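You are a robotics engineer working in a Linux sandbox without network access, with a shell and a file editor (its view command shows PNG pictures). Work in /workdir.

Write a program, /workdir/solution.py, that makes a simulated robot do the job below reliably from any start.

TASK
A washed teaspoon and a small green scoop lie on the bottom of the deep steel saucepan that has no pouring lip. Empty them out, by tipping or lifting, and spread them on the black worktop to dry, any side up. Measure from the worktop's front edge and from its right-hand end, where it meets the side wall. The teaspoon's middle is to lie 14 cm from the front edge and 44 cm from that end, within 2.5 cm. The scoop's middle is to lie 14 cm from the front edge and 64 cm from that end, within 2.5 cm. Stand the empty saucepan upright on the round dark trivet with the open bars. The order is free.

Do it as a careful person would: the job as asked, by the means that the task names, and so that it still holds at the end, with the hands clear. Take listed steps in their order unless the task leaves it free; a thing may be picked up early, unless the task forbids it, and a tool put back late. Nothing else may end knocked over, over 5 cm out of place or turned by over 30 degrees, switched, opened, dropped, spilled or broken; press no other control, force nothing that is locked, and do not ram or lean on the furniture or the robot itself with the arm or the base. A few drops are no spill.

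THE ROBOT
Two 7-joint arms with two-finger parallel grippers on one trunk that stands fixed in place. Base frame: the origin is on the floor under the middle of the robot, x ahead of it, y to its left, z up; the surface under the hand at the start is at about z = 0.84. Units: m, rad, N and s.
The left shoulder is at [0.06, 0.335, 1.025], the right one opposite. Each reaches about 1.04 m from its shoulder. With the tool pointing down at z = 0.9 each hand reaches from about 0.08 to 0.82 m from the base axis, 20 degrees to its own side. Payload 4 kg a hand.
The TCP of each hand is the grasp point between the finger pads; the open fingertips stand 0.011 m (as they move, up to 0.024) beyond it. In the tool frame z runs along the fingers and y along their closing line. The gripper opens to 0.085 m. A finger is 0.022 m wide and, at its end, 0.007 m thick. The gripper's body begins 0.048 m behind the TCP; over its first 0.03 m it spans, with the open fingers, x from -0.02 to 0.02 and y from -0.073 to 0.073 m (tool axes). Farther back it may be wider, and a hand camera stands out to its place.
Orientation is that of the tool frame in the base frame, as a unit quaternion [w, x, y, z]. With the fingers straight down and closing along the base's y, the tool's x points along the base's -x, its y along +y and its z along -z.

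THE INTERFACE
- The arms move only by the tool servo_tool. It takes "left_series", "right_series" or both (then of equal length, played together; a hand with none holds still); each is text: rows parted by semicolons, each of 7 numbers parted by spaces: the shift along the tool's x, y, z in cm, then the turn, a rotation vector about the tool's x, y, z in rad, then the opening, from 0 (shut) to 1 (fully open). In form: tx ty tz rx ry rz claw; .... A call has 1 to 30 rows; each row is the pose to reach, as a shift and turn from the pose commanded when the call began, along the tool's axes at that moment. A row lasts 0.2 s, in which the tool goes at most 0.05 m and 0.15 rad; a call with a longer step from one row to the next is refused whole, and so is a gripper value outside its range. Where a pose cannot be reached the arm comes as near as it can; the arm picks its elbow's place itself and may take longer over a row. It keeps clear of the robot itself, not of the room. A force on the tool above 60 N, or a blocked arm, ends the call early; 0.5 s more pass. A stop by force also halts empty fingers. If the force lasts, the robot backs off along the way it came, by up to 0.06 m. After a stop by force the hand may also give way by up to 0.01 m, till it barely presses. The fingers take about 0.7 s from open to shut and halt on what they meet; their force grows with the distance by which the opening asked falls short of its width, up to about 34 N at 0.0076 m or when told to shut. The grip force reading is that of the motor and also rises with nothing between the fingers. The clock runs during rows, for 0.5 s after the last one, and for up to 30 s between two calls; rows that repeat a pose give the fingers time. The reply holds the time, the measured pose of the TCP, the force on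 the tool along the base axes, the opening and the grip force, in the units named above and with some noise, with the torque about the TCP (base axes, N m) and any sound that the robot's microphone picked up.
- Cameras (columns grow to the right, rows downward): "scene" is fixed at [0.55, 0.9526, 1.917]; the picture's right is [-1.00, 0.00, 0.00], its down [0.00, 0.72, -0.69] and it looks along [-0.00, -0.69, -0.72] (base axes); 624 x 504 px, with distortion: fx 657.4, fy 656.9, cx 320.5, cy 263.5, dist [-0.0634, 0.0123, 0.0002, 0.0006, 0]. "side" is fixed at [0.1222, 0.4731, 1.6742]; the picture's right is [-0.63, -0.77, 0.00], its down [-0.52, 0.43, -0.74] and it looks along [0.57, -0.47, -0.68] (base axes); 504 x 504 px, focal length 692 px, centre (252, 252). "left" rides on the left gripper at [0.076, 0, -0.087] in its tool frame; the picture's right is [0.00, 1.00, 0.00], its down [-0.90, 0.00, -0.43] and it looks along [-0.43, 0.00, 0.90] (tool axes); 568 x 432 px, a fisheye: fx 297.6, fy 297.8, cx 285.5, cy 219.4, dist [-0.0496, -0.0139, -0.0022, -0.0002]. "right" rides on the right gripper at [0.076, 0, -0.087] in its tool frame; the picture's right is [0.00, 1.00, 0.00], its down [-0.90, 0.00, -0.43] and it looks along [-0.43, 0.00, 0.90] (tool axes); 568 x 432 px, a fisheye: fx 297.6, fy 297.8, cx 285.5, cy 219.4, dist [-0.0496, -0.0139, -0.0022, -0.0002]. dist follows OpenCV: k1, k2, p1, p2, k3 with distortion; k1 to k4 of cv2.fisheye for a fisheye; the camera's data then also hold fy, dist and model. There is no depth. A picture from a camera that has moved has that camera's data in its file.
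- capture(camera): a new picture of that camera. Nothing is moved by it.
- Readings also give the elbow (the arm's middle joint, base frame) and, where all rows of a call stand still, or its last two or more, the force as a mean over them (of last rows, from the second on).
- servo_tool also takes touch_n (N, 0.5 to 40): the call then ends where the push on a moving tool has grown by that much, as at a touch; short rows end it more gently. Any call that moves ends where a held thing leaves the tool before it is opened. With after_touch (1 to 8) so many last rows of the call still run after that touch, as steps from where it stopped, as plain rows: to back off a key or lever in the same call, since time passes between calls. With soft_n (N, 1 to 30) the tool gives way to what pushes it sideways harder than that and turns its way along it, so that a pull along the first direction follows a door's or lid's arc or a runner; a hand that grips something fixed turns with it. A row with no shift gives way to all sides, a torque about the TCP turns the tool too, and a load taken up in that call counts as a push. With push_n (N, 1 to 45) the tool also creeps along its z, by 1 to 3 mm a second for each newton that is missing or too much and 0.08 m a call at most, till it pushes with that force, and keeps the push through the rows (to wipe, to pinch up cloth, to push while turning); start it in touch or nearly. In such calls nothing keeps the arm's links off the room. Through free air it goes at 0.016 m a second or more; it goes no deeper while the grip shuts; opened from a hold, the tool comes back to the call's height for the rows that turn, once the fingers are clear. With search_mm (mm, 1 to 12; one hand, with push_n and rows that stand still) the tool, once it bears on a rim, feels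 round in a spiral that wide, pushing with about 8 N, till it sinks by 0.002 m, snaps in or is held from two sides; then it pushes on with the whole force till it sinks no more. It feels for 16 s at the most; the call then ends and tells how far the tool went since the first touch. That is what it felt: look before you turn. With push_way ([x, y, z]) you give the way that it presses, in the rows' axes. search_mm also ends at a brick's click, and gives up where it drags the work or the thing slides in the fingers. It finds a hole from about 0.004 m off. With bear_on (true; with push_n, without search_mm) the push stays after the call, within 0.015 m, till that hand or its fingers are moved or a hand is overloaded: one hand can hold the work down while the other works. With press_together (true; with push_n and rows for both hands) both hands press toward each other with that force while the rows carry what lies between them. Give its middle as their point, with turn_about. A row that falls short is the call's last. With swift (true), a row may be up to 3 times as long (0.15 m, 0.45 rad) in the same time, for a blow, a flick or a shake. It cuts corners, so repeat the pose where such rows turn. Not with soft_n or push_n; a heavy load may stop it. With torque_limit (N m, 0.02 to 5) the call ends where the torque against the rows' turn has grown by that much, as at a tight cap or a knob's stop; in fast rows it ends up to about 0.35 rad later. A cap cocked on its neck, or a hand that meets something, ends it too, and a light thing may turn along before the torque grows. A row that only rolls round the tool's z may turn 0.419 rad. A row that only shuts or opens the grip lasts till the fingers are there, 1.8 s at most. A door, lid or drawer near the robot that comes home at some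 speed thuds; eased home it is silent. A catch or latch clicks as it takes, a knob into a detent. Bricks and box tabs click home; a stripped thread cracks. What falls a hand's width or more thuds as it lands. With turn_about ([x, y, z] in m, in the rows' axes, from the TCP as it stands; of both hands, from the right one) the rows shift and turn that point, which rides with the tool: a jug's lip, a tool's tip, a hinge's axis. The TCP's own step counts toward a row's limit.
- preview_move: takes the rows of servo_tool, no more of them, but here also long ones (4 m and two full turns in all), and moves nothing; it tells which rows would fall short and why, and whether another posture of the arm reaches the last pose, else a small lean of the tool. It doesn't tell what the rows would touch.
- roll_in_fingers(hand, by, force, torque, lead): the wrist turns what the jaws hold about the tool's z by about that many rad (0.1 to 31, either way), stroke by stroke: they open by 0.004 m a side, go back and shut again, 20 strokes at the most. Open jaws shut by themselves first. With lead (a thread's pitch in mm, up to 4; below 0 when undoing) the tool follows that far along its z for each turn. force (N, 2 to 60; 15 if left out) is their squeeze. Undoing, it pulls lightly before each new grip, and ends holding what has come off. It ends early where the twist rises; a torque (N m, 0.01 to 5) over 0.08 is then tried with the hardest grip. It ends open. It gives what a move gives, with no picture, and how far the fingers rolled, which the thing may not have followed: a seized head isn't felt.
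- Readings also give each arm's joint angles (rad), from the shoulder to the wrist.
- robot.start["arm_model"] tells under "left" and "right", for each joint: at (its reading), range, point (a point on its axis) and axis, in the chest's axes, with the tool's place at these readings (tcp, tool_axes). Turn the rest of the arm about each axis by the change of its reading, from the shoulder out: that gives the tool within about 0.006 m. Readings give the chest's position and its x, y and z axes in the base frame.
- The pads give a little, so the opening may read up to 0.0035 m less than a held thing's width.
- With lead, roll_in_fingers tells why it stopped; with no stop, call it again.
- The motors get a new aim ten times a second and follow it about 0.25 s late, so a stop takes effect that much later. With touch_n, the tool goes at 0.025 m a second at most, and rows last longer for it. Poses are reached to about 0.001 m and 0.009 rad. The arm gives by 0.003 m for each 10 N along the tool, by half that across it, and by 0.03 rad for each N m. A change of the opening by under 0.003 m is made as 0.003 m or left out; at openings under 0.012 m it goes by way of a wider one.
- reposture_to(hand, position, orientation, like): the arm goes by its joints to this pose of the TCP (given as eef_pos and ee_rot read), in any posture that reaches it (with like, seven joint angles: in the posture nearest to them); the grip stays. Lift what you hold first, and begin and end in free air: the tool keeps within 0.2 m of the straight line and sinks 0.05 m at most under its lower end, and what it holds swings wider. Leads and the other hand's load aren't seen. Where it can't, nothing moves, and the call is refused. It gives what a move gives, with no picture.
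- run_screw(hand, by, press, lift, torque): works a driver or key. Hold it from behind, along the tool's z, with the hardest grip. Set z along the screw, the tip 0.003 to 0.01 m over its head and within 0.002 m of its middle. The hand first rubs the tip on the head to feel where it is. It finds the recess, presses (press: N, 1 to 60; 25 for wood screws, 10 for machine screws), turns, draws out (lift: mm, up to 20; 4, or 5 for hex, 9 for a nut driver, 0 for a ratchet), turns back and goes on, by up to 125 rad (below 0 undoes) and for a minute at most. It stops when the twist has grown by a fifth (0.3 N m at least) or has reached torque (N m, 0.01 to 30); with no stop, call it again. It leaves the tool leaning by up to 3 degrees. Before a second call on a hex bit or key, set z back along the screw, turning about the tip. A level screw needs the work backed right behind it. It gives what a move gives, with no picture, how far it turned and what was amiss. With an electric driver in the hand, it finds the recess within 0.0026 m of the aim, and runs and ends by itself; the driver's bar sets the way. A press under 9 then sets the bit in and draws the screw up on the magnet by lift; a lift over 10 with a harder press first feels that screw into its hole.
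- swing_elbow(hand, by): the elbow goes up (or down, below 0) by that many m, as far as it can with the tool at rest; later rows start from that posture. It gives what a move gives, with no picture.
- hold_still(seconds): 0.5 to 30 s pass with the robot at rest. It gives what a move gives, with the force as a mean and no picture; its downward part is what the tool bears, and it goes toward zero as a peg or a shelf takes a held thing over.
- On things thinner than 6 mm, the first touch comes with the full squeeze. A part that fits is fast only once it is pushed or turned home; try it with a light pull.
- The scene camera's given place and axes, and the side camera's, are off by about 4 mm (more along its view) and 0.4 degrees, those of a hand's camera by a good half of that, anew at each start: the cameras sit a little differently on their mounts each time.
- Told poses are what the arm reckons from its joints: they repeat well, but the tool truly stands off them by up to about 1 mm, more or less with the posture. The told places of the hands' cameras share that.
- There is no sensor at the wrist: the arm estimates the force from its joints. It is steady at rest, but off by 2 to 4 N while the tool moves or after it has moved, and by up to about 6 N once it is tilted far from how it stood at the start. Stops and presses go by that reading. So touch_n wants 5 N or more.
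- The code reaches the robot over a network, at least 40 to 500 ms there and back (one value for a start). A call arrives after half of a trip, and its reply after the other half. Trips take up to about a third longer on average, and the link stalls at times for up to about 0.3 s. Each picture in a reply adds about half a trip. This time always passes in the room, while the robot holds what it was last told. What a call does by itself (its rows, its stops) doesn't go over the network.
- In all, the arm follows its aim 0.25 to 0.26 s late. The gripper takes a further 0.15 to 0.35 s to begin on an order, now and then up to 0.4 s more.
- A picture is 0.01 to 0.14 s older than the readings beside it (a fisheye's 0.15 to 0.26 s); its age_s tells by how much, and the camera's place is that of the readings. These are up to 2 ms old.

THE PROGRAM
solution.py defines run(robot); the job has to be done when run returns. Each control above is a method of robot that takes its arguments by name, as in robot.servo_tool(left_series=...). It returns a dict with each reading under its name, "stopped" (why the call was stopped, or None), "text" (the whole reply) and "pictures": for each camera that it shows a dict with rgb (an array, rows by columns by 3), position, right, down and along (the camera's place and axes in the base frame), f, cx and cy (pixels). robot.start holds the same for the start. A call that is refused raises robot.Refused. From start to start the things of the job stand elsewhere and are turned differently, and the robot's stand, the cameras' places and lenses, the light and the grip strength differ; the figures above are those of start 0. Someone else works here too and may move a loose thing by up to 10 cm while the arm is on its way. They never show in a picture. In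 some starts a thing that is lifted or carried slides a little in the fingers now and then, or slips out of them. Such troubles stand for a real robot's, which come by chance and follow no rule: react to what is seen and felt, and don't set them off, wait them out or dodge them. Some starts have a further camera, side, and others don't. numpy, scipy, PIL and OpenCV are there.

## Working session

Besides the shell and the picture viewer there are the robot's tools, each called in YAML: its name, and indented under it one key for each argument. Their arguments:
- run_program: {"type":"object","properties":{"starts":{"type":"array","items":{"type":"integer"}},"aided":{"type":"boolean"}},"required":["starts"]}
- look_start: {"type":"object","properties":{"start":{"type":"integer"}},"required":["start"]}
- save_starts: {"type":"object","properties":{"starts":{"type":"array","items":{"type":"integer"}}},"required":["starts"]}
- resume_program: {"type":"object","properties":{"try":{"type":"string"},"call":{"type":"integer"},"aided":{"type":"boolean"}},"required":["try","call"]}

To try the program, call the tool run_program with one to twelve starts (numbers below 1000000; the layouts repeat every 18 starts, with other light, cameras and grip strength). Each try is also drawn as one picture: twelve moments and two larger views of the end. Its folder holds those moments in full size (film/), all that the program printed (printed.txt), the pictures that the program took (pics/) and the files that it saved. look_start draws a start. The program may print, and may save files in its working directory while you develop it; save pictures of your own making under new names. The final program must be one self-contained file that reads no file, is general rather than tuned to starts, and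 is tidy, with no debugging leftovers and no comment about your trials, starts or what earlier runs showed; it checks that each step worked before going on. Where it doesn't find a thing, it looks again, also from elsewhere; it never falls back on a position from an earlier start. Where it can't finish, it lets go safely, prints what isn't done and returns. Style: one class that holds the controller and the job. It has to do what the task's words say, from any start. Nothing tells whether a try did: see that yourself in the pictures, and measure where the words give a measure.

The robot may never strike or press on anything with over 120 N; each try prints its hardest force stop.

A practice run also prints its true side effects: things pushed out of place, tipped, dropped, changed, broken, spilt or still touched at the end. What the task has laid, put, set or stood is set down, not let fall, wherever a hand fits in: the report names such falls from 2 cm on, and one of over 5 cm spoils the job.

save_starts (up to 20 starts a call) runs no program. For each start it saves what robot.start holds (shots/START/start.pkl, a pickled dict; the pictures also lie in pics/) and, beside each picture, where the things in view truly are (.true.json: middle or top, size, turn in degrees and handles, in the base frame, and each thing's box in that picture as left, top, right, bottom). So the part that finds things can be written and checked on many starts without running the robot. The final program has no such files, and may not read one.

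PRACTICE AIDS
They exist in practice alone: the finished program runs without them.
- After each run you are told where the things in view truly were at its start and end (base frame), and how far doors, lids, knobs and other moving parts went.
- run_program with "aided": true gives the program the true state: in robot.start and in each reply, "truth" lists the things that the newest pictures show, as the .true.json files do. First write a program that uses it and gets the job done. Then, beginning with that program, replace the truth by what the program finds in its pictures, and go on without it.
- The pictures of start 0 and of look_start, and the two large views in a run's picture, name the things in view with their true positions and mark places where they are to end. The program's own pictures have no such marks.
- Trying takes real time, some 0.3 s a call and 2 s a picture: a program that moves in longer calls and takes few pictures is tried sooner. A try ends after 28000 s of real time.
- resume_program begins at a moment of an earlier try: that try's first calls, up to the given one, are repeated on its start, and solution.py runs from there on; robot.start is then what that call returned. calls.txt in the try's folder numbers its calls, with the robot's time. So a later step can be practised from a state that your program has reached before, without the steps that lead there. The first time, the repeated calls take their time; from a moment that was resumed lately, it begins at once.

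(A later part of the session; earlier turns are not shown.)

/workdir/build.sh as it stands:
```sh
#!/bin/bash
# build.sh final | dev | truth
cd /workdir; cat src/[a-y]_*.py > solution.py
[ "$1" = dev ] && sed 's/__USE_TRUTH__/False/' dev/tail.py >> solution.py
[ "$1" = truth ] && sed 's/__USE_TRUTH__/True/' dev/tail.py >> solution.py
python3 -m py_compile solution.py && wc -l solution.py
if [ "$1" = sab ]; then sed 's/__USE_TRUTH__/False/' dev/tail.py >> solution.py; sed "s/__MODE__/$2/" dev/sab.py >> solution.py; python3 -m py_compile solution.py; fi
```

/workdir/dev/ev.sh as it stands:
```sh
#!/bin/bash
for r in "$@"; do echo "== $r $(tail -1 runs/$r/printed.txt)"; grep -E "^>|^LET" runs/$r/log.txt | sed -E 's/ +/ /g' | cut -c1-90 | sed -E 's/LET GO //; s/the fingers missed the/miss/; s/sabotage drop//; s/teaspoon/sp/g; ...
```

```bash
cd /workdir && cat dev/sab.py | head -70; ls runs/040_start3; grep -E "^>|DROP|^LET" runs/040_start3/log.txt | sed -E 's/ +/ /g' | cut -c1-150 | head -60
```

```text
MODE = "__MODE__"
_Dev = DevJob
class DevJob(_Dev):
    offs = [(0.03, 0.0), (-0.03, 0.10), (-0.13, 0.03), (0.0, -0.06), (-0.06, 0.06)]
    blind = False
    drops = 0
    def plan_carry(s, pan, batches=6):
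        if "B" in MODE and batches == 6 and s.offs and not s.blind:
            true = s.places["trivet"]; s.places["trivet"] = shift(*s.offs[0]) @ true
            plan = super().plan_carry(pan, batches)
            if plan:
                say(f"SABOTAGE trivet belief off by {s.offs[0]}"); s.offs = s.offs[1:]; s.blind = True
            else:
                s.places["trivet"] = true
            return plan
        return super().plan_carry(pan, batches)
    def spot_trivet(s, view):
        return False if s.blind else super().spot_trivet(view)
    def carry_pan(s, *a):
        try: super().carry_pan(*a)
        finally: s.blind = False
    def grasps(s, name):
        if "A" in MODE and name == "scoop" and s.in_pan(s.places[name]) and s.mishaps < 2:
            real = s.places[name]; pan = s.places["pan"]
            # grasps as if the scoop lay along the wall, on its nearer side
            side = np.sign(inside(real, pan[:3, 3])[1])
            s.places["pan"] = flat(*(real @ shift(-0.004, side * 0.061))[:2, 3], pan[2, 3], heading_of(pan))
            found = super().grasps(name); s.places["pan"] = pan
            return [g for g in found if pan_gap(pan, carry(real @ g[0], hand_points(g[1])), True).min() > 0.003]
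        return super().grasps(name)
    def move(s, hand, targets, step=0.03, **o):
        if "C" in MODE and step == 0.002 and sys._getframe(1).f_code.co_name == "fetch" and s.drops % 3 < 2:
            s.drops += 1; say("SABOTAGE drop")
            T = shift(0.03, 0.0, 0.07) @ s.tool(hand)
            super().move(hand, [T, T @ pose(turn=(0.9 * (-1) ** s.drops, 0, 0))], 0.02)
            s.grip(hand, 0.06); super().move(hand, shift(z=0.03) @ T, 0.02)
            raise RuntimeError("sabotage drop")
        if "C" in MODE and step == 0.002 and sys._getframe(1).f_code.co_name == "fetch": s.drops += 1
        return super().move(hand, targets, step, **o)


if "D" in MODE:
    MOST_STEPS = 80
    _Dev2 = DevJob
    class DevJob(_Dev2):
        left = {"teaspoon": int(MODE.split("D")[1][0]), "scoop": int(MODE.split("D")[1][1])}
        dice = np.random.default_rng(int(MODE.split("D")[1][2:] or 0))
        def __init__(s, robot):
            global MOST_MISHAPS; MOST_MISHAPS = 7
            super().__init__(robot); s.dice = np.random.default_rng([int(MODE.split("D")[1][2:] or 0), int(1e4 * robot.start["left_eef_pos"][2])])
        def go(s, hand, targets, step=0.03, **o):
            f = sys._getframe(1)
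            while f.f_code.co_name == "go": f = f.f_back
            if f.f_code.co_name == "fetch" and step == 0.025 and s.left[f.f_locals["name"]] > 0:
                name = f.f_locals["name"]; pan = s.places["pan"]; hold = np.linalg.inv(s.places[name]) @ f.f_locals["grasp"]
                way = np.arctan2(*(s.goal(name) - pan)[1::-1, 3]) + s.dice.uniform(-0.7, 0.7)
                radius = s.dice.uniform(0.05, 0.125)
                T = s.tool(hand); high = shift(z=max(0, pan[2, 3] + PAN_FLOOR + PAN_HEIGHT + 0.015 + hold[2, 3] - T[2, 3])) @ T
                middle = (high @ np.linalg.inv(hold))[:2, 3]
                to = shift(*(pan[:2, 3] + radius * np.array([np.cos(way), np.sin(way)]) - middle)) @ high
                super().move(hand, [high, to], 0.025)
                s.left[name] -= 1; s.grip(hand, 0.05); s.robot.hold_still(seconds=1.0)
                t = {t["name"]: t for t in s.robot.capture(camera=hand)["truth"]}.get(TRUE_NAMES[name])
                say(f"DROP {name} r{radius:.3f} -> " + (f"r{np.hypot(*(t['centre'][:2] - pan[:2, 3])):.3f} z{np.array(t['foot_top_z']) - TOP} tilt{t['tilt']} mis{s.mishaps}" if t else "unseen"))
                s.mishaps = 0
                raise RuntimeError("sabotage drop")
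            return super().go(hand, targets, step, **o)

calls.txt
film
film.png
log.pkl
log.txt
pics
printed.txt
solution.py
> #7 fetch teaspoon/l tilt12 ln-12 o25 w7 gap11
> DROP teaspoon r0.116 -> r0.122 z[-0.003 0.019] tilt176 mis0
LET GO sabotage drop
> #33 fetch teaspoon/l tilt18 ln-18 o49 w7 gap7
LET GO the fingers missed the teaspoon
> #48 fetch teaspoon/l tilt24 ln-24 o15 w5 gap8
LET GO the fingers missed the teaspoon
> #63 fetch teaspoon/l tilt24 ln-24 o18 w8 gap8
> DROP teaspoon r0.115 -> r0.133 z[-0.004 0.019] tilt18 mis3
LET GO sabotage drop
> #81 fetch teaspoon/l tilt8 ln-6 o25 w7 gap18
> DROP teaspoon r0.068 -> r0.123 z[-0.003 0.019] tilt176 mis1
LET GO sabotage drop
> #99 fetch teaspoon/l tilt18 ln0 o37 w7 gap13
LET GO the fingers missed the teaspoon
> #116 fetch teaspoon/l tilt0 ln0 o23 w5 gap11
> #125 STOP stopped in row 5 (left hand): the held thing left the tool; the commanded pose is now the measured one
> DROP teaspoon r0.067 -> r0.209 z[-0.003 0.019] tilt176 mis2
LET GO sabotage drop
> #134 fetch teaspoon/l tilt6 ln6 o25 w7 gap40
> DROP teaspoon r0.032 -> r0.032 z[0.002 0.024] tilt176 mis1
LET GO sabotage drop
> #150 fetch teaspoon/l tilt19 ln18 o25 w7 gap8
> #168 fetch scoop/l tilt8 ln6 o46 w28 gap12
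> DROP scoop r0.078 -> r0.063 z[-0.005 0.035] tilt84 mis1
LET GO sabotage drop
> #185 turn/l at-170 tilt12 by-147 to[0.69 0.098]
> #202 fetch scoop/l tilt25 ln-24 o42 w12 gap3
> DROP scoop r0.101 -> r0.149 z[0. 0.018] tilt0 mis1
LET GO sabotage drop
> #225 fetch scoop/l tilt12 ln0 o46 w28 gap30
> DROP scoop r0.071 -> r0.169 z[-0.01 0.03] tilt84 mis1
LET GO sabotage drop
> #243 fetch scoop/l tilt6 ln0 o46 w28 gap13
> DROP scoop r0.066 -> r0.058 z[0.005 0.023] tilt0 mis1
LET GO sabotage drop
> #259 turn/l at-50 tilt0 by-21 to[0.651 0.039]
> #274 fetch scoop/r tilt31 ln-30 o22 w12 gap5
> DROP scoop r0.054 -> r0.049 z[-0.005 0.035] tilt84 mis1
LET GO sabotage drop
> #298 fetch scoop/r tilt24 ln-24 o46 w28 gap2
> #318 carry/r by-24
> #325 STOP stopped in row 8 (right hand): the held thing left the tool; the commanded pose is now the measured one
LET GO the right hand fell short (stopped in row 8 (right hand): the held thing left the tool; the commanded pose is now the measured one)
> #332 carry/r by-16
```

```bash
cd /workdir && grep -n '^MODE' runs/040_start3/solution.py runs/041_start14/solution.py; M=$(grep '^MODE' runs/040_start3/solution.py | sed -E 's/.*"D..(.*)"/\1/'); echo seed $M; ./build.sh sab D10$M; grep -n '^MODE' solution.py
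```

```text
runs/040_start3/solution.py:1537:MODE = "D551"
runs/041_start14/solution.py:1550:MODE = "D222"
seed 1
1443 solution.py
1550:MODE = "D101"
```

run_program:
  starts: [3]
  aided: true

```text
start 3: the program ran to its end; ended at 370 s after 150 calls; force stops 0; side effects: none; picture: runs/045_start3/film.png
truly, at the start (base frame, m): teaspoon middle [0.71, 0.1, 0.852], turned -90.0 degrees; black stone worktop top [0.69, 0.35, 0.84], turned -90.0 degrees; measuring scoop middle [0.66, 0.126, 0.854], turned -90.0 degrees; saucepan middle [0.773, 0.1, 0.889], turned 0.0 degrees; trivet middle [0.856, -0.252, 0.849], turned -155.0 degrees; kettle plug middle [0.476, -0.507, 1.028], turned 180.0 degrees; dish cloth middle [0.453, -0.388, 0.843], its own corners [[0.369, -0.298, 0.843], [0.363, -0.467, 0.843], [0.532, -0.474, 0.844], [0.537, -0.305, 0.843]], 100% lying open; side wall socket switch middle [0.522, -0.517, 1.04], turned to 0.0 degrees (shut 0.0, open 10.0); kettle base middle [0.62, -0.415, 0.852], turned -28.0 degrees; jar lid middle [0.645, 0.358, 0.943], turned -90.0 degrees
truly, at the end (base frame, m): teaspoon middle [0.493, -0.1, 0.847], turned 123.0 degrees; black stone worktop top [0.69, 0.35, 0.84], turned -90.0 degrees; measuring scoop middle [0.497, 0.103, 0.849], turned -94.0 degrees; saucepan middle [0.775, -0.268, 0.907], turned -167.0 degrees; trivet middle [0.856, -0.252, 0.849], turned -155.0 degrees; kettle plug middle [0.476, -0.507, 1.028], turned 180.0 degrees; side wall socket switch middle [0.522, -0.517, 1.04], turned to 0.0 degrees (shut 0.0, open 10.0); dish cloth middle [0.453, -0.388, 0.843], its own corners [[0.369, -0.298, 0.843], [0.363, -0.467, 0.843], [0.532, -0.474, 0.844], [0.537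, -0.305, 0.843]], 100% lying open; jar lid middle [0.645, 0.358, 0.943], turned -90.0 degrees; kettle base middle [0.62, -0.415, 0.852], turned -28.0 degrees; kettle cord middle [0.634, -0.509, 0.864]; milk powder jar middle [0.645, 0.358, 0.894], turned -90.0 degrees
truly, parts that move: side wall socket switch turns from 0 (shut) to 10 (open) degrees: 0 at the start, 0 to 0 on the way, 0 at the end; top drawer slides from 0 (shut) to 567 (open) mm: 0 at the start, 0 to 0 on the way, 0 at the end; second drawer slides from 0 (shut) to 567 (open) mm: 0 at the start, 0 to 0 on the way, 0 at the end; left food cupboard door turns from 0 (shut) to 108 (open) degrees: 0 at the start, 0 to 0 on the way, 0 at the end
Trouble: sabotage drop.
Trouble: the pan is no longer where it was.
All is in place.
```

```bash
cd /workdir && dev/ev.sh 045_start3; grep -E "^>|DROP|^LET" runs/045_start3/log.txt | sed -E 's/ +/ /g' | cut -c1-130; grep -oE "teaspoon\[[^]]*\]y[-0-9.]+t[0-9]+" runs/045_start3/log.txt | uniq | tail -5; ./build.sh final; cmp solution.py dev/final_v2.py && echo final restored
```

```text
== 045_start3 All is in place.
#7 sp/l w7 gap11;DROP sp r0.069 -> r0.115 z0.018] tilt13;#39 sp/r w7 gap9;#57 scoop/l w28 gap4;#81 turn/l at-170 tilt12 by-147;#101 carry/r by-40;the pan is no longer where it was;#112 carry/r by-16;

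teaspoon[ 0.493 -0.1    0.847]y123.0t13 scoop[0.497 0.103 0.849]y-94.0t0 
> #7 fetch teaspoon/l tilt6 ln-6 o25 w7 gap11
> DROP teaspoon r0.069 -> r0.115 z[-0.003 0.018] tilt13 mis0
LET GO sabotage drop
> #39 fetch teaspoon/r tilt22 ln-11 o25 w7 gap9
> #57 fetch scoop/l tilt13 ln12 o58 w28 gap4
> #81 turn/l at-170 tilt12 by-147 to[0.694 0.104]
> #101 carry/r by-40
LET GO the pan is no longer where it was
> #112 carry/r by-16
teaspoon[0.71  0.1   0.852]y-90.0t0
teaspoon[ 0.662 -0.01   0.847]y134.0t13
teaspoon[ 0.493 -0.1    0.847]y123.0t13
1443 solution.py
final restored
```

```bash
cd /workdir && cat dev/rs.sh; sed -n 12,36p runs/040_start3/calls.txt | tr '\n' ';'; echo; grep -nE "^#?(1[5-9]|2[0-4])\b|DROP" runs/040_start3/log.txt | head -14 | cut -c1-140; ls shots | tr '\n' ' '
```

```text
#!/bin/bash
# rs.sh START : dev build that can be resumed
cd /workdir; ./build.sh dev
python3 - $1 >> solution.py <<'P'
import pickle,sys,numpy as np,json
d=pickle.load(open(f'/workdir/shots/{sys.argv[1]}/start.pkl','rb'))
print("\nARM =",json.dumps(d['arm_model'],default=lambda a:np.asarray(a).tolist()).replace("false","False"))
print('''
MOST_MISHAPS = 9
_run = run
class Shim:
    def __init__(s, r):
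        s.r = r; s.Refused = r.Refused; st = dict(r.hold_still(seconds=0.5)); pics = {}
        for c in ("left", "right", "scene"):
            rep = r.capture(camera=c); pics.update(rep["pictures"])
        s.start = {**st, "pictures": pics, "arm_model": ARM, "truth": rep.get("truth")}
    def __getattr__(s, k): return getattr(s.r, k)
def run(robot): _run(Shim(robot))
''')
P
python3 -m py_compile solution.py
12 53.0 s servo_tool;13 55.4 s servo_tool;14 56.3 s servo_tool;15 57.2 s servo_tool;16 58.8 s servo_tool;17 61.2 s servo_tool;18 63.3 s servo_tool;19 65.0 s servo_tool;20 66.8 s hold_still;21 67.0 s capture;22 68.4 s hold_still;23 71.5 s reposture_to;24 73.0 s servo_tool;25 73.3 s capture;26 77.6 s reposture_to;27 77.8 s capture;28 83.9 s reposture_to;29 86.0 s reposture_to;30 88.1 s reposture_to;31 88.3 s capture;32 94.7 s reposture_to;33 95.2 s capture;34 103.5 s reposture_to;35 105.0 s servo_tool;36 110.5 s servo_tool;
31:#15 t57.2 servo l  p[0.708 0.113 0.872] F[ 0.3 -2.   2.6] M[0.34 0.34 0.09] w0.0248 g0.0 q[ 0.35  0.9  -0.01  1.03  0.09  1.01  1.18]  
32:#16 t58.8 servo l  p[0.708 0.114 0.871] F[ 0.7 -1.2  1. ] M[0.32 0.36 0.  ] w0.0073 g44.0 q[ 0.35  0.9  -0.01  1.04  0.09  1.01  1.18]  
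33:#17 t61.2 servo l  p[0.707 0.114 0.984] F[1.5 1.9 0.1] M[-0.13  0.25 -0.03] w0.0073 g44.2 q[ 0.34  0.82 -0.02  0.82  0.09  1.3   1.2 ]  
34:#18 t63.3 servo l  p[0.607 0.029 0.985] F[ 1.3 -1.8  0.8] M[ 0.56  0.32 -0.2 ] w0.0026 g39.4 q[0.56 0.67 0.01 1.12 0.11 1.18 0.99]  
35:#19 t65.0 servo l  p[0.607 0.028 0.985] F[ 1.4 -2.3  1.3] M[ 0.62  0.39 -0.17] w0.0505 g0.1 q[0.56 0.67 0.01 1.11 0.11 1.18 0.99]  
36:#20 t66.8 hold_ r  p[ 0.365 -0.39   1.15 ] F[ 2.5  1.  -0.2] M[0.01 0.32 0.03] w0.0851 g0.0 q[-0.09 -0.01  0.11  1.54  0.    1.61  0.03] 
37:> DROP teaspoon r0.116 -> r0.122 z[-0.003  0.019] tilt176 mis0
39:#22 t68.4 hold_ r  p[ 0.365 -0.39   1.15 ] F[ 2.4  1.1 -0.2] M[0.   0.29 0.02] w0.0851 g0.0 q[-0.09 -0.01  0.11  1.54  0.    1.61  0.03] 
40:#23 t71.5 repos l  p[0.647 0.127 1.036] F[ 0.5 -0.5 -1.5] M[-0.03  0.09 -0.25] w0.0505 g0.0 q[ 0.3   0.57  0.    1.14 -0.07  1.16  0.24] 
41:#24 t73.0 servo l  p[0.647 0.127 1.036] F[ 0.5 -0.5 -1.6] M[-0.03  0.09 -0.25] w0.0851 g0.0 q[ 0.3   0.57  0.    1.14 -0.07  1.16  0.24] 
114:> DROP teaspoon r0.115 -> r0.133 z[-0.004  0.019] tilt18 mis3
139:> DROP teaspoon r0.068 -> r0.123 z[-0.003  0.019] tilt176 mis1
190:> DROP teaspoon r0.067 -> r0.209 z[-0.003  0.019] tilt176 mis2
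215:> DROP teaspoon r0.032 -> r0.032 z[0.002 0.024] tilt176 mis1
0 1 10 11 12 13 14 15 16 17 18 19 2 20 21 22 23 24 25 26 27 28 29 3 30 31 32 33 34 35 4 5 52 6 7 70 8 9 
```

```bash
cd /workdir && dev/rs.sh 3
```

```text
1547 solution.py
```

resume_program:
  try: "040_start3"
  call: 25
  aided: true

```text
start 3: the program ran to its end; ended at 323 s after 112 calls; force stops 0; side effects: none; picture: runs/046_start3/film.png
truly, at the start (base frame, m): teaspoon middle [0.71, 0.1, 0.852], turned -90.0 degrees; black stone worktop top [0.69, 0.35, 0.84], turned -90.0 degrees; measuring scoop middle [0.66, 0.126, 0.854], turned -90.0 degrees; saucepan middle [0.773, 0.1, 0.889], turned 0.0 degrees; trivet middle [0.856, -0.252, 0.849], turned -155.0 degrees; kettle plug middle [0.476, -0.507, 1.028], turned 180.0 degrees; dish cloth middle [0.453, -0.388, 0.843], its own corners [[0.369, -0.298, 0.843], [0.363, -0.467, 0.843], [0.532, -0.474, 0.844], [0.537, -0.305, 0.843]], 100% lying open; side wall socket switch middle [0.522, -0.517, 1.04], turned to 0.0 degrees (shut 0.0, open 10.0); kettle base middle [0.62, -0.415, 0.852], turned -28.0 degrees; jar lid middle [0.645, 0.358, 0.943], turned -90.0 degrees
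truly, at the end (base frame, m): teaspoon middle [0.488, -0.103, 0.845], turned -99.0 degrees; black stone worktop top [0.69, 0.35, 0.84], turned -90.0 degrees; measuring scoop middle [0.488, 0.102, 0.849], turned 121.0 degrees; saucepan middle [0.771, -0.263, 0.907], turned -172.0 degrees; trivet middle [0.856, -0.252, 0.849], turned -155.0 degrees; kettle plug middle [0.476, -0.507, 1.028], turned 180.0 degrees; side wall socket switch middle [0.522, -0.517, 1.04], turned to 0.0 degrees (shut 0.0, open 10.0); dish cloth middle [0.453, -0.388, 0.843], its own corners [[0.369, -0.298, 0.843], [0.363, -0.467, 0.843], [0.532, -0.474, 0.844], [0.537, -0.305, 0.843]], 100% lying open; jar lid middle [0.645, 0.358, 0.943], turned -90.0 degrees; kettle base middle [0.62, -0.415, 0.852], turned -28.0 degrees; kettle cord middle [0.634, -0.509, 0.864]; milk powder jar middle [0.645, 0.358, 0.894], turned -90.0 degrees
truly, parts that move: side wall socket switch turns from 0 (shut) to 10 (open) degrees: 0 at the start, 0 to 0 on the way, 0 at the end; top drawer slides from 0 (shut) to 567 (open) mm: 0 at the start, 0 to 0 on the way, 0 at the end; second drawer slides from 0 (shut) to 567 (open) mm: 0 at the start, 0 to 0 on the way, 0 at the end; left food cupboard door turns from 0 (shut) to 108 (open) degrees: 0 at the start, 0 to 0 on the way, 0 at the end
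All is in place.
```

```bash
cd /workdir && ./build.sh final && cmp solution.py dev/final_v2.py && echo "final restored"
```

```text
1443 solution.py
final restored
```

run_program:
  starts: [41234,52871,63007,74520,85119,96342,107785,218453,329906,431278,547631,658044]

```text
start 41234: the program ran to its end; ended at 267 s after 103 calls; force stops 0; side effects: none; picture: runs/047_start41234/film.png
truly, at the start (base frame, m): teaspoon middle [0.76, 0.1, 0.852], turned -90.0 degrees; black stone worktop top [0.74, 0.35, 0.84], turned -90.0 degrees; measuring scoop middle [0.71, 0.126, 0.854], turned -90.0 degrees; saucepan middle [0.823, 0.1, 0.889], turned 0.0 degrees; trivet middle [0.95, -0.211, 0.849], turned -48.0 degrees; dish cloth middle [0.503, -0.387, 0.843], its own corners [[0.419, -0.298, 0.843], [0.414, -0.466, 0.843], [0.582, -0.474, 0.844], [0.587, -0.305, 0.843]], 100% lying open; jar lid middle [0.695, 0.358, 0.943], turned -90.0 degrees; kettle plug middle [0.526, -0.507, 1.028], turned -180.0 degrees; milk powder jar middle [0.695, 0.358, 0.894], turned -90.0 degrees; side wall socket switch middle [0.572, -0.517, 1.04], turned to 0.0 degrees (shut 0.0, open 10.0); kettle base middle [0.67, -0.415, 0.852], turned -28.0 degrees
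truly, at the end (base frame, m): teaspoon middle [0.541, -0.099, 0.847], turned -92.0 degrees; black stone worktop top [0.74, 0.35, 0.84], turned -90.0 degrees; measuring scoop middle [0.538, 0.1, 0.849], turned 134.0 degrees; saucepan middle [0.862, -0.218, 0.907], turned -176.0 degrees; trivet middle [0.95, -0.211, 0.849], turned -48.0 degrees; kettle plug middle [0.526, -0.507, 1.028], turned -180.0 degrees; side wall socket switch middle [0.572, -0.517, 1.04], turned to 0.0 degrees (shut 0.0, open 10.0); dish cloth middle [0.503, -0.387, 0.843], its own corners [[0.419, -0.298, 0.843], [0.414, -0.466, 0.843], [0.582, -0.474, 0.844], [0.587, -0.305, 0.843]], 100% lying open; kettle base middle [0.67, -0.415, 0.852], turned -28.0 degrees; jar lid middle [0.695, 0.358, 0.943], turned -90.0 degrees; kettle cord middle [0.684, -0.508, 0.864]
truly, parts that move: side wall socket switch turns from 0 (shut) to 10 (open) degrees: 0 at the start, 0 to 0 on the way, 0 at the end; top drawer slides from 0 (shut) to 567 (open) mm: 0 at the start, 0 to 0 on the way, 0 at the end; left food cupboard door turns from 0 (shut) to 108 (open) degrees: 0 at the start, 0 to 0 on the way, 0 at the end
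All is in place.

start 52871: the program ran to its end; ended at 249 s after 96 calls; force stops 0; side effects: none; picture: runs/047_start52871/film.png
truly, at the start (base frame, m): teaspoon middle [0.76, 0.1, 0.852], turned -90.0 degrees; black stone worktop top [0.74, 0.35, 0.84], turned -90.0 degrees; measuring scoop middle [0.71, 0.126, 0.854], turned -90.0 degrees; saucepan middle [0.823, 0.1, 0.889], turned 0.0 degrees; trivet middle [0.887, -0.171, 0.849], turned 25.0 degrees; kettle plug middle [0.526, -0.507, 1.028], turned 180.0 degrees
truly, at the end (base frame, m): teaspoon middle [0.546, -0.101, 0.847], turned -91.0 degrees; black stone worktop top [0.74, 0.35, 0.84], turned -90.0 degrees; measuring scoop middle [0.544, 0.101, 0.849], turned 134.0 degrees; saucepan middle [0.823, -0.218, 0.907], turned -143.0 degrees; trivet middle [0.887, -0.171, 0.849], turned 25.0 degrees; kettle plug middle [0.526, -0.507, 1.028], turned 180.0 degrees; side wall socket switch middle [0.572, -0.517, 1.04], turned to 0.0 degrees (shut 0.0, open 10.0); dish cloth middle [0.503, -0.388, 0.843], its own corners [[0.419, -0.298, 0.843], [0.413, -0.467, 0.843], [0.582, -0.474, 0.844], [0.587, -0.305, 0.843]], 100% lying open; kettle base middle [0.67, -0.415, 0.852], turned -28.0 degrees; jar lid middle [0.695, 0.358, 0.943], turned -90.0 degrees; kettle cord middle [0.684, -0.509, 0.864]
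truly, parts that move: side wall socket switch turns from 0 (shut) to 10 (open) degrees: 0 at the start, 0 to 0 on the way, 0 at the end; top drawer slides from 0 (shut) to 567 (open) mm: 0 at the start, 0 to 0 on the way, 0 at the end; second drawer slides from 0 (shut) to 567 (open) mm: 0 at the start, 0 to 0 on the way, 0 at the end; left food cupboard door turns from 0 (shut) to 108 (open) degrees: 0 at the start, 0 to 0 on the way, 0 at the end
All is in place.

start 63007: the program ran to its end; ended at 240 s after 92 calls; force stops 0; side effects: none; picture: runs/047_start63007/film.png
truly, at the start (base frame, m): teaspoon middle [0.76, 0.1, 0.852], turned -90.0 degrees; black stone worktop top [0.74, 0.35, 0.84], turned -90.0 degrees; measuring scoop middle [0.71, 0.126, 0.854], turned -90.0 degrees; saucepan middle [0.823, 0.1, 0.889], turned 0.0 degrees; trivet middle [0.778, -0.16, 0.849], turned -116.0 degrees; dish cloth middle [0.503, -0.387, 0.843], its own corners [[0.419, -0.298, 0.843], [0.414, -0.466, 0.843], [0.582, -0.474, 0.844], [0.587, -0.305, 0.843]], 100% lying open; kettle plug middle [0.526, -0.507, 1.028], turned -180.0 degrees; side wall socket switch middle [0.572, -0.517, 1.04], turned to 0.0 degrees (shut 0.0, open 10.0); jar lid middle [0.695, 0.358, 0.943], turned -90.0 degrees; milk powder jar middle [0.695, 0.358, 0.894], turned -90.0 degrees; kettle base middle [0.67, -0.415, 0.852], turned -28.0 degrees
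truly, at the end (base frame, m): teaspoon middle [0.54, -0.102, 0.847], turned -91.0 degrees; black stone worktop top [0.74, 0.35, 0.84], turned -90.0 degrees; measuring scoop middle [0.538, 0.097, 0.849], turned 133.0 degrees; saucepan middle [0.712, -0.109, 0.907], turned 143.0 degrees; trivet middle [0.778, -0.16, 0.849], turned -117.0 degrees; kettle plug middle [0.526, -0.507, 1.028], turned -180.0 degrees; side wall socket switch middle [0.572, -0.517, 1.04], turned to 0.0 degrees (shut 0.0, open 10.0); dish cloth middle [0.503, -0.387, 0.843], its own corners [[0.419, -0.298, 0.843], [0.414, -0.466, 0.843], [0.582, -0.474, 0.844], [0.587, -0.305, 0.843]], 100% lying open; kettle base middle [0.67, -0.415, 0.852], turned -28.0 degrees; jar lid middle [0.695, 0.358, 0.943], turned -90.0 degrees; kettle cord middle [0.684, -0.508, 0.864]
truly, parts that move: side wall socket switch turns from 0 (shut) to 10 (open) degrees: 0 at the start, 0 to 0 on the way, 0 at the end; top drawer slides from 0 (shut) to 567 (open) mm: 0 at the start, 0 to 0 on the way, 0 at the end
All is in place.

start 74520: the program ran to its end; ended at 312 s after 124 calls; force stops 0; side effects: none; picture: runs/047_start74520/film.png
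truly, at the start (base frame, m): teaspoon middle [0.71, 0.15, 0.852], turned -90.0 degrees; black stone worktop top [0.69, 0.4, 0.84], turned -90.0 degrees; measuring scoop middle [0.66, 0.176, 0.854], turned -90.0 degrees; saucepan middle [0.773, 0.15, 0.889], turned 0.0 degrees; trivet middle [0.91, -0.054, 0.849], turned 1.0 degrees; dish cloth middle [0.453, -0.338, 0.843], its own corners [[0.369, -0.248, 0.843], [0.363, -0.417, 0.843], [0.532, -0.424, 0.844], [0.537, -0.255, 0.843]], 100% lying open; kettle plug middle [0.476, -0.457, 1.028], turned 180.0 degrees; side wall socket switch middle [0.522, -0.467, 1.04], turned to 0.0 degrees (shut 0.0, open 10.0); kettle base middle [0.62, -0.365, 0.852], turned -28.0 degrees
truly, at the end (base frame, m): teaspoon middle [0.486, -0.044, 0.847], turned -113.0 degrees; black stone worktop top [0.69, 0.4, 0.84], turned -90.0 degrees; measuring scoop middle [0.491, 0.157, 0.849], turned -117.0 degrees; saucepan middle [0.832, -0.026, 0.907], turned 162.0 degrees; trivet middle [0.91, -0.054, 0.849], turned 1.0 degrees; kettle plug middle [0.476, -0.457, 1.028], turned 180.0 degrees; side wall socket switch middle [0.522, -0.467, 1.04], turned to 0.0 degrees (shut 0.0, open 10.0); dish cloth middle [0.453, -0.338, 0.843], its own corners [[0.369, -0.248, 0.843], [0.363, -0.417, 0.843], [0.532, -0.424, 0.844], [0.537, -0.255, 0.843]], 100% lying open; jar lid middle [0.645, 0.408, 0.943], turned -90.0 degrees; kettle base middle [0.62, -0.365, 0.852], turned -28.0 degrees; kettle cord middle [0.634, -0.459, 0.864]; milk powder jar middle [0.645, 0.408, 0.894], turned -90.0 degrees
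truly, parts that move: side wall socket switch turns from 0 (shut) to 10 (open) degrees: 0 at the start, 0 to 0 on the way, 0 at the end; top drawer slides from 0 (shut) to 567 (open) mm: 0 at the start, 0 to 0 on the way, 0 at the end; left food cupboard door turns from 0 (shut) to 108 (open) degrees: 0 at the start, 0 to 0 on the way, 0 at the end; second drawer slides from 0 (shut) to 567 (open) mm: 0 at the start, 0 to 0 on the way, 0 at the end
Trouble: the fingers missed the scoop.
All is in place.

start 85119: the program ran to its end; ended at 251 s after 99 calls; force stops 0; side effects: none; picture: runs/047_start85119/film.png
truly, at the start (base frame, m): teaspoon middle [0.71, 0.15, 0.852], turned -90.0 degrees; black stone worktop top [0.69, 0.4, 0.84], turned -90.0 degrees; measuring scoop middle [0.66, 0.176, 0.854], turned -90.0 degrees; saucepan middle [0.773, 0.15, 0.889], turned 0.0 degrees; trivet middle [0.672, -0.129, 0.849], turned 83.0 degrees; kettle plug middle [0.476, -0.457, 1.028], turned 180.0 degrees; dish cloth middle [0.453, -0.338, 0.843], its own corners [[0.369, -0.248, 0.843], [0.363, -0.417, 0.843], [0.532, -0.424, 0.844], [0.537, -0.255, 0.843]], 100% lying open; side wall socket switch middle [0.522, -0.467, 1.04], turned to 0.0 degrees (shut 0.0, open 10.0); jar lid middle [0.645, 0.408, 0.943], turned -90.0 degrees; kettle base middle [0.62, -0.365, 0.852], turned -28.0 degrees; milk powder jar middle [0.645, 0.408, 0.894], turned -90.0 degrees
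truly, at the end (base frame, m): teaspoon middle [0.49, -0.05, 0.847], turned -92.0 degrees; black stone worktop top [0.69, 0.4, 0.84], turned -90.0 degrees; measuring scoop middle [0.492, 0.152, 0.849], turned -90.0 degrees; saucepan middle [0.589, -0.127, 0.907], turned 179.0 degrees; trivet middle [0.672, -0.129, 0.849], turned 83.0 degrees; kettle plug middle [0.476, -0.457, 1.028], turned 180.0 degrees; side wall socket switch middle [0.522, -0.467, 1.04], turned to 0.0 degrees (shut 0.0, open 10.0); dish cloth middle [0.453, -0.338, 0.843], its own corners [[0.369, -0.248, 0.843], [0.363, -0.417, 0.843], [0.532, -0.424, 0.844], [0.537, -0.255, 0.843]], 100% lying open; jar lid middle [0.645, 0.408, 0.943], turned -90.0 degrees; kettle base middle [0.62, -0.365, 0.852], turned -28.0 degrees; kettle cord middle [0.634, -0.459, 0.864]; milk powder jar middle [0.645, 0.408, 0.894], turned -90.0 degrees
truly, parts that move: side wall socket switch turns from 0 (shut) to 10 (open) degrees: 0 at the start, 0 to 0 on the way, 0 at the end; top drawer slides from 0 (shut) to 567 (open) mm: 0 at the start, 0 to 0 on the way, 0 at the end; second drawer slides from 0 (shut) to 567 (open) mm: 0 at the start, 0 to 0 on the way, 0 at the end; left food cupboard door turns from 0 (shut) to 108 (open) degrees: 0 at the start, 0 to 0 on the way, 0 at the end
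All is in place.

start 96342: the program ran to its end; ended at 238 s after 99 calls; force stops 0; side effects: none; picture: runs/047_start96342/film.png
truly, at the start (base frame, m): teaspoon middle [0.76, 0.15, 0.852], turned -90.0 degrees; black stone worktop top [0.74, 0.4, 0.84], turned -90.0 degrees; measuring scoop middle [0.71, 0.176, 0.854], turned -90.0 degrees; saucepan middle [0.823, 0.15, 0.889], turned 0.0 degrees; trivet middle [0.992, -0.082, 0.849], turned 152.0 degrees; dish cloth middle [0.503, -0.337, 0.843], its own corners [[0.419, -0.248, 0.843], [0.414, -0.416, 0.843], [0.582, -0.424, 0.844], [0.587, -0.255, 0.843]], 100% lying open; kettle plug middle [0.526, -0.457, 1.028], turned -180.0 degrees; side wall socket switch middle [0.572, -0.467, 1.04], turned to 0.0 degrees (shut 0.0, open 10.0); jar lid middle [0.695, 0.408, 0.943], turned -90.0 degrees; kettle base middle [0.67, -0.365, 0.852], turned -28.0 degrees; milk powder jar middle [0.695, 0.408, 0.894], turned -90.0 degrees
truly, at the end (base frame, m): teaspoon middle [0.54, -0.05, 0.847], turned -89.0 degrees; black stone worktop top [0.74, 0.4, 0.84], turned -90.0 degrees; measuring scoop middle [0.539, 0.151, 0.849], turned 137.0 degrees; saucepan middle [0.915, -0.112, 0.907], turned -158.0 degrees; trivet middle [0.992, -0.082, 0.849], turned 152.0 degrees; kettle plug middle [0.526, -0.457, 1.028], turned -180.0 degrees; side wall socket switch middle [0.572, -0.467, 1.04], turned to 0.0 degrees (shut 0.0, open 10.0); dish cloth middle [0.503, -0.337, 0.843], its own corners [[0.419, -0.248, 0.843], [0.414, -0.416, 0.843], [0.582, -0.424, 0.844], [0.587, -0.255, 0.843]], 100% lying open; kettle base middle [0.67, -0.365, 0.852], turned -28.0 degrees; jar lid middle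 [0.695, 0.408, 0.943], turned -90.0 degrees; kettle cord middle [0.684, -0.458, 0.864]
truly, parts that move: side wall socket switch turns from 0 (shut) to 10 (open) degrees: 0 at the start, 0 to 0 on the way, 0 at the end; top drawer slides from 0 (shut) to 567 (open) mm: 0 at the start, 0 to 0 on the way, 0 at the end
All is in place.

start 107785: the program ran to its end; ended at 273 s after 114 calls; force stops 0; side effects: none; picture: runs/047_start107785/film.png
truly, at the start (base frame, m): teaspoon middle [0.76, 0.15, 0.852], turned -90.0 degrees; black stone worktop top [0.74, 0.4, 0.84], turned -90.0 degrees; measuring scoop middle [0.71, 0.176, 0.854], turned -90.0 degrees; saucepan middle [0.823, 0.15, 0.889], turned 0.0 degrees; trivet middle [0.991, -0.166, 0.849], turned -34.0 degrees; dish cloth middle [0.503, -0.337, 0.843], its own corners [[0.419, -0.248, 0.843], [0.414, -0.416, 0.843], [0.582, -0.424, 0.844], [0.587, -0.255, 0.843]], 100% lying open; kettle plug middle [0.526, -0.457, 1.028], turned -180.0 degrees; side wall socket switch middle [0.572, -0.467, 1.04], turned to 0.0 degrees (shut 0.0, open 10.0); kettle base middle [0.67, -0.365, 0.852], turned -28.0 degrees; jar lid middle [0.695, 0.408, 0.943], turned -90.0 degrees
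truly, at the end (base frame, m): teaspoon middle [0.536, -0.058, 0.847], turned -108.0 degrees; black stone worktop top [0.74, 0.4, 0.84], turned -90.0 degrees; measuring scoop middle [0.535, 0.145, 0.849], turned 136.0 degrees; saucepan middle [0.905, -0.197, 0.907], turned -158.0 degrees; trivet middle [0.991, -0.166, 0.849], turned -34.0 degrees; kettle plug middle [0.526, -0.457, 1.028], turned -180.0 degrees; side wall socket switch middle [0.572, -0.467, 1.04], turned to 0.0 degrees (shut 0.0, open 10.0); dish cloth middle [0.503, -0.337, 0.843], its own corners [[0.419, -0.248, 0.843], [0.414, -0.416, 0.843], [0.582, -0.424, 0.844], [0.587, -0.255, 0.843]], 100% lying open; kettle base middle [0.67, -0.365, 0.852], turned -28.0 degrees; jar lid middle [0.695, 0.408, 0.943], turned -90.0 degrees; kettle cord middle [0.684, -0.458, 0.864]
truly, parts that move: side wall socket switch turns from 0 (shut) to 10 (open) degrees: 0 at the start, 0 to 0 on the way, 0 at the end; top drawer slides from 0 (shut) to 567 (open) mm: 0 at the start, 0 to 0 on the way, 0 at the end; second drawer slides from 0 (shut) to 567 (open) mm: 0 at the start, 0 to 0 on the way, 0 at the end; left food cupboard door turns from 0 (shut) to 108 (open) degrees: 0 at the start, 0 to 0 on the way, 0 at the end
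Trouble: the left hand fell short (stopped in row 7 (left hand): the held thing left the tool; the commanded pose is now the measured one).
All is in place.

start 218453: the program ran to its end; ended at 251 s after 97 calls; force stops 0; side effects: none; picture: runs/047_start218453/film.png
truly, at the start (base frame, m): teaspoon middle [0.76, 0.1, 0.852], turned -90.0 degrees; black stone worktop top [0.74, 0.35, 0.84], turned -90.0 degrees; measuring scoop middle [0.71, 0.126, 0.854], turned -90.0 degrees; saucepan middle [0.823, 0.1, 0.889], turned 0.0 degrees; trivet middle [0.887, -0.171, 0.849], turned 25.0 degrees; jar lid middle [0.695, 0.358, 0.943], turned -90.0 degrees; milk powder jar middle [0.695, 0.358, 0.894], turned -90.0 degrees; kettle plug middle [0.526, -0.507, 1.028], turned 180.0 degrees; dish cloth middle [0.503, -0.388, 0.843], its own corners [[0.419, -0.298, 0.843], [0.413, -0.467, 0.843], [0.582, -0.474, 0.844], [0.587, -0.305, 0.843]], 100% lying open; side wall socket switch middle [0.572, -0.517, 1.04], turned to 0.0 degrees (shut 0.0, open 10.0)
truly, at the end (base frame, m): teaspoon middle [0.541, -0.101, 0.847], turned -95.0 degrees; black stone worktop top [0.74, 0.35, 0.84], turned -90.0 degrees; measuring scoop middle [0.541, 0.102, 0.849], turned 135.0 degrees; saucepan middle [0.817, -0.22, 0.907], turned -143.0 degrees; trivet middle [0.887, -0.171, 0.849], turned 25.0 degrees; kettle plug middle [0.526, -0.507, 1.028], turned 180.0 degrees; side wall socket switch middle [0.572, -0.517, 1.04], turned to 0.0 degrees (shut 0.0, open 10.0); dish cloth middle [0.503, -0.388, 0.843], its own corners [[0.419, -0.298, 0.843], [0.413, -0.467, 0.843], [0.582, -0.474, 0.844], [0.587, -0.305, 0.843]], 100% lying open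; kettle base middle [0.67, -0.415, 0.852], turned -28.0 degrees; jar lid middle [0.695, 0.358, 0.943], turned -90.0 degrees; kettle cord middle [0.684, -0.509, 0.864]
truly, parts that move: side wall socket switch turns from 0 (shut) to 10 (open) degrees: 0 at the start, 0 to 0 on the way, 0 at the end; top drawer slides from 0 (shut) to 567 (open) mm: 0 at the start, 0 to 0 on the way, 0 at the end; left food cupboard door turns from 0 (shut) to 108 (open) degrees: 0 at the start, 0 to 0 on the way, 0 at the end
All is in place.

start 329906: the program ran to its end; ended at 246 s after 103 calls; force stops 0; side effects: none; picture: runs/047_start329906/film.png
truly, at the start (base frame, m): teaspoon middle [0.76, 0.1, 0.852], turned -90.0 degrees; black stone worktop top [0.74, 0.35, 0.84], turned -90.0 degrees; measuring scoop middle [0.71, 0.126, 0.854], turned -90.0 degrees; saucepan middle [0.823, 0.1, 0.889], turned 0.0 degrees; trivet middle [0.992, -0.262, 0.849], turned 172.0 degrees; jar lid middle [0.695, 0.358, 0.943], turned -90.0 degrees; kettle plug middle [0.526, -0.507, 1.028], turned 180.0 degrees; dish cloth middle [0.503, -0.388, 0.843], its own corners [[0.419, -0.298, 0.843], [0.413, -0.467, 0.843], [0.582, -0.474, 0.844], [0.587, -0.305, 0.843]], 100% lying open; milk powder jar middle [0.695, 0.358, 0.894], turned -90.0 degrees
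truly, at the end (base frame, m): teaspoon middle [0.536, -0.101, 0.847], turned -114.0 degrees; black stone worktop top [0.74, 0.35, 0.84], turned -90.0 degrees; measuring scoop middle [0.539, 0.102, 0.849], turned 133.0 degrees; saucepan middle [0.906, -0.275, 0.907], turned -170.0 degrees; trivet middle [0.992, -0.262, 0.849], turned 172.0 degrees; kettle plug middle [0.526, -0.507, 1.028], turned 180.0 degrees; side wall socket switch middle [0.572, -0.517, 1.04], turned to 0.0 degrees (shut 0.0, open 10.0); dish cloth middle [0.503, -0.388, 0.843], its own corners [[0.419, -0.298, 0.843], [0.413, -0.467, 0.843], [0.582, -0.474, 0.844], [0.587, -0.305, 0.843]], 100% lying open; kettle base middle [0.67, -0.415, 0.852], turned -28.0 degrees; jar lid middle [0.695, 0.358, 0.943], turned -90.0 degrees; kettle cord middle [0.684, -0.509, 0.864]
truly, parts that move: side wall socket switch turns from 0 (shut) to 10 (open) degrees: 0 at the start, 0 to 0 on the way, 0 at the end; top drawer slides from 0 (shut) to 567 (open) mm: 0 at the start, 0 to 0 on the way, 0 at the end; second drawer slides from 0 (shut) to 567 (open) mm: 0 at the start, 0 to 0 on the way, 0 at the end; left food cupboard door turns from 0 (shut) to 108 (open) degrees: 0 at the start, 0 to 0 on the way, 0 at the end
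All is in place.

start 431278: the program ran to its end; ended at 271 s after 117 calls; force stops 0; side effects: none; picture: runs/047_start431278/film.png
truly, at the start (base frame, m): teaspoon middle [0.679, -0.467, 0.852], turned -135.0 degrees; black stone worktop top [0.842, -0.276, 0.84], turned -135.0 degrees; measuring scoop middle [0.662, -0.413, 0.854], turned -135.0 degrees; saucepan middle [0.724, -0.511, 0.889], turned -45.0 degrees; trivet middle [0.567, -0.863, 0.849], turned 132.0 degrees; dish cloth middle [0.152, -0.63, 0.843], its own corners [[0.156, -0.507, 0.843], [0.033, -0.622, 0.843], [0.147, -0.747, 0.844], [0.27, -0.631, 0.843]], 100% lying open; kettle plug middle [0.084, -0.73, 1.028], turned 135.0 degrees; kettle base middle [0.251, -0.767, 0.852], turned -73.0 degrees; side wall socket switch middle [0.11, -0.77, 1.04], turned to 0.0 degrees (shut 0.0, open 10.0)
truly, at the end (base frame, m): teaspoon middle [0.384, -0.452, 0.847], turned -136.0 degrees; black stone worktop top [0.842, -0.276, 0.84], turned -135.0 degrees; measuring scoop middle [0.533, -0.315, 0.849], turned -131.0 degrees; saucepan middle [0.493, -0.826, 0.907], turned 155.0 degrees; trivet middle [0.567, -0.863, 0.849], turned 132.0 degrees; kettle plug middle [0.084, -0.73, 1.028], turned 135.0 degrees; side wall socket switch middle [0.11, -0.77, 1.04], turned to 0.0 degrees (shut 0.0, open 10.0); dish cloth middle [0.152, -0.63, 0.843], its own corners [[0.156, -0.507, 0.843], [0.033, -0.622, 0.843], [0.147, -0.747, 0.844], [0.27, -0.631, 0.843]], 100% lying open; kettle base middle [0.251, -0.767, 0.852], turned -73.0 degrees
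truly, parts that move: side wall socket switch turns from 0 (shut) to 10 (open) degrees: 0 at the start, 0 to 0 on the way, 0 at the end; top drawer slides from 0 (shut) to 567 (open) mm: 0 at the start, 0 to 0 on the way, 0 at the end; second drawer slides from 0 (shut) to 567 (open) mm: 0 at the start, 0 to 0 on the way, 0 at the end; left food cupboard door turns from 0 (shut) to 108 (open) degrees: 0 at the start, 0 to 0 on the way, 0 at the end
Trouble: the pan is no longer where it was.
All is in place.

start 547631: the program ran to its end; ended at 259 s after 112 calls; force stops 0; side effects: none; picture: runs/047_start547631/film.png
truly, at the start (base frame, m): teaspoon middle [0.71, 0.15, 0.852], turned -90.0 degrees; black stone worktop top [0.69, 0.4, 0.84], turned -90.0 degrees; measuring scoop middle [0.66, 0.176, 0.854], turned -90.0 degrees; saucepan middle [0.773, 0.15, 0.889], turned 0.0 degrees; trivet middle [0.909, -0.187, 0.849], turned 102.0 degrees; dish cloth middle [0.453, -0.338, 0.843], its own corners [[0.369, -0.248, 0.843], [0.363, -0.417, 0.843], [0.532, -0.424, 0.844], [0.537, -0.255, 0.843]], 100% lying open; kettle plug middle [0.476, -0.457, 1.028], turned 180.0 degrees; side wall socket switch middle [0.522, -0.467, 1.04], turned to 0.0 degrees (shut 0.0, open 10.0); jar lid middle [0.645, 0.408, 0.943], turned -90.0 degrees; kettle base middle [0.62, -0.365, 0.852], turned -28.0 degrees; milk powder jar middle [0.645, 0.408, 0.894], turned -90.0 degrees
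truly, at the end (base frame, m): teaspoon middle [0.494, -0.046, 0.847], turned -91.0 degrees; black stone worktop top [0.69, 0.4, 0.84], turned -90.0 degrees; measuring scoop middle [0.5, 0.16, 0.849], turned -90.0 degrees; saucepan middle [0.825, -0.185, 0.907], turned 180.0 degrees; trivet middle [0.909, -0.187, 0.849], turned 102.0 degrees; kettle plug middle [0.476, -0.457, 1.028], turned 180.0 degrees; side wall socket switch middle [0.522, -0.467, 1.04], turned to 0.0 degrees (shut 0.0, open 10.0); dish cloth middle [0.453, -0.338, 0.843], its own corners [[0.369, -0.248, 0.843], [0.363, -0.417, 0.843], [0.532, -0.424, 0.844], [0.537, -0.255, 0.843]], 100% lying open; jar lid middle [0.645, 0.408, 0.943], turned -90.0 degrees; kettle base middle [0.62, -0.365, 0.852], turned -28.0 degrees; kettle cord middle [0.634, -0.459, 0.864]; milk powder jar middle [0.645, 0.408, 0.894], turned -90.0 degrees
truly, parts that move: side wall socket switch turns from 0 (shut) to 10 (open) degrees: 0 at the start, 0 to 0 on the way, 0 at the end; top drawer slides from 0 (shut) to 567 (open) mm: 0 at the start, 0 to 0 on the way, 0 at the end; second drawer slides from 0 (shut) to 567 (open) mm: 0 at the start, 0 to 0 on the way, 0 at the end; left food cupboard door turns from 0 (shut) to 108 (open) degrees: 0 at the start, 0 to 0 on the way, 0 at the end
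All is in place.

start 658044: the program ran to its end; ended at 254 s after 112 calls; force stops 0; side effects: none; picture: runs/047_start658044/film.png
truly, at the start (base frame, m): teaspoon middle [0.71, 0.15, 0.852], turned -90.0 degrees; black stone worktop top [0.69, 0.4, 0.84], turned -90.0 degrees; measuring scoop middle [0.66, 0.176, 0.854], turned -90.0 degrees; saucepan middle [0.773, 0.15, 0.889], turned 0.0 degrees; trivet middle [0.91, -0.054, 0.849], turned 1.0 degrees; dish cloth middle [0.453, -0.337, 0.843], its own corners [[0.369, -0.248, 0.843], [0.364, -0.416, 0.843], [0.532, -0.424, 0.844], [0.537, -0.255, 0.843]], 100% lying open; kettle plug middle [0.476, -0.457, 1.028], turned -180.0 degrees; side wall socket switch middle [0.522, -0.467, 1.04], turned to 0.0 degrees (shut 0.0, open 10.0); jar lid middle [0.645, 0.408, 0.943], turned -90.0 degrees; kettle base middle [0.62, -0.365, 0.852], turned -28.0 degrees; milk powder jar middle [0.645, 0.408, 0.894], turned -90.0 degrees; kettle cord middle [0.634, -0.458, 0.864]
truly, at the end (base frame, m): teaspoon middle [0.491, -0.049, 0.847], turned -90.0 degrees; black stone worktop top [0.69, 0.4, 0.84], turned -90.0 degrees; measuring scoop middle [0.491, 0.147, 0.849], turned -88.0 degrees; saucepan middle [0.827, -0.031, 0.907], turned 165.0 degrees; trivet middle [0.91, -0.054, 0.849], turned 1.0 degrees; kettle plug middle [0.476, -0.457, 1.028], turned -180.0 degrees; side wall socket switch middle [0.522, -0.467, 1.04], turned to 0.0 degrees (shut 0.0, open 10.0); dish cloth middle [0.453, -0.337, 0.843], its own corners [[0.369, -0.248, 0.843], [0.364, -0.416, 0.843], [0.532, -0.424, 0.844], [0.537, -0.255, 0.843]], 100% lying open; jar lid middle [0.645, 0.408, 0.943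], turned -90.0 degrees; kettle base middle [0.62, -0.365, 0.852], turned -28.0 degrees; kettle cord middle [0.634, -0.458, 0.864]; milk powder jar middle [0.645, 0.408, 0.894], turned -90.0 degrees
truly, parts that move: side wall socket switch turns from 0 (shut) to 10 (open) degrees: 0 at the start, 0 to 0 on the way, 0 at the end; top drawer slides from 0 (shut) to 567 (open) mm: 0 at the start, 0 to 0 on the way, 0 at the end; left food cupboard door turns from 0 (shut) to 108 (open) degrees: 0 at the start, 0 to 0 on the way, 0 at the end; second drawer slides from 0 (shut) to 567 (open) mm: 0 at the start, 0 to 0 on the way, 0 at the end
All is in place.
```

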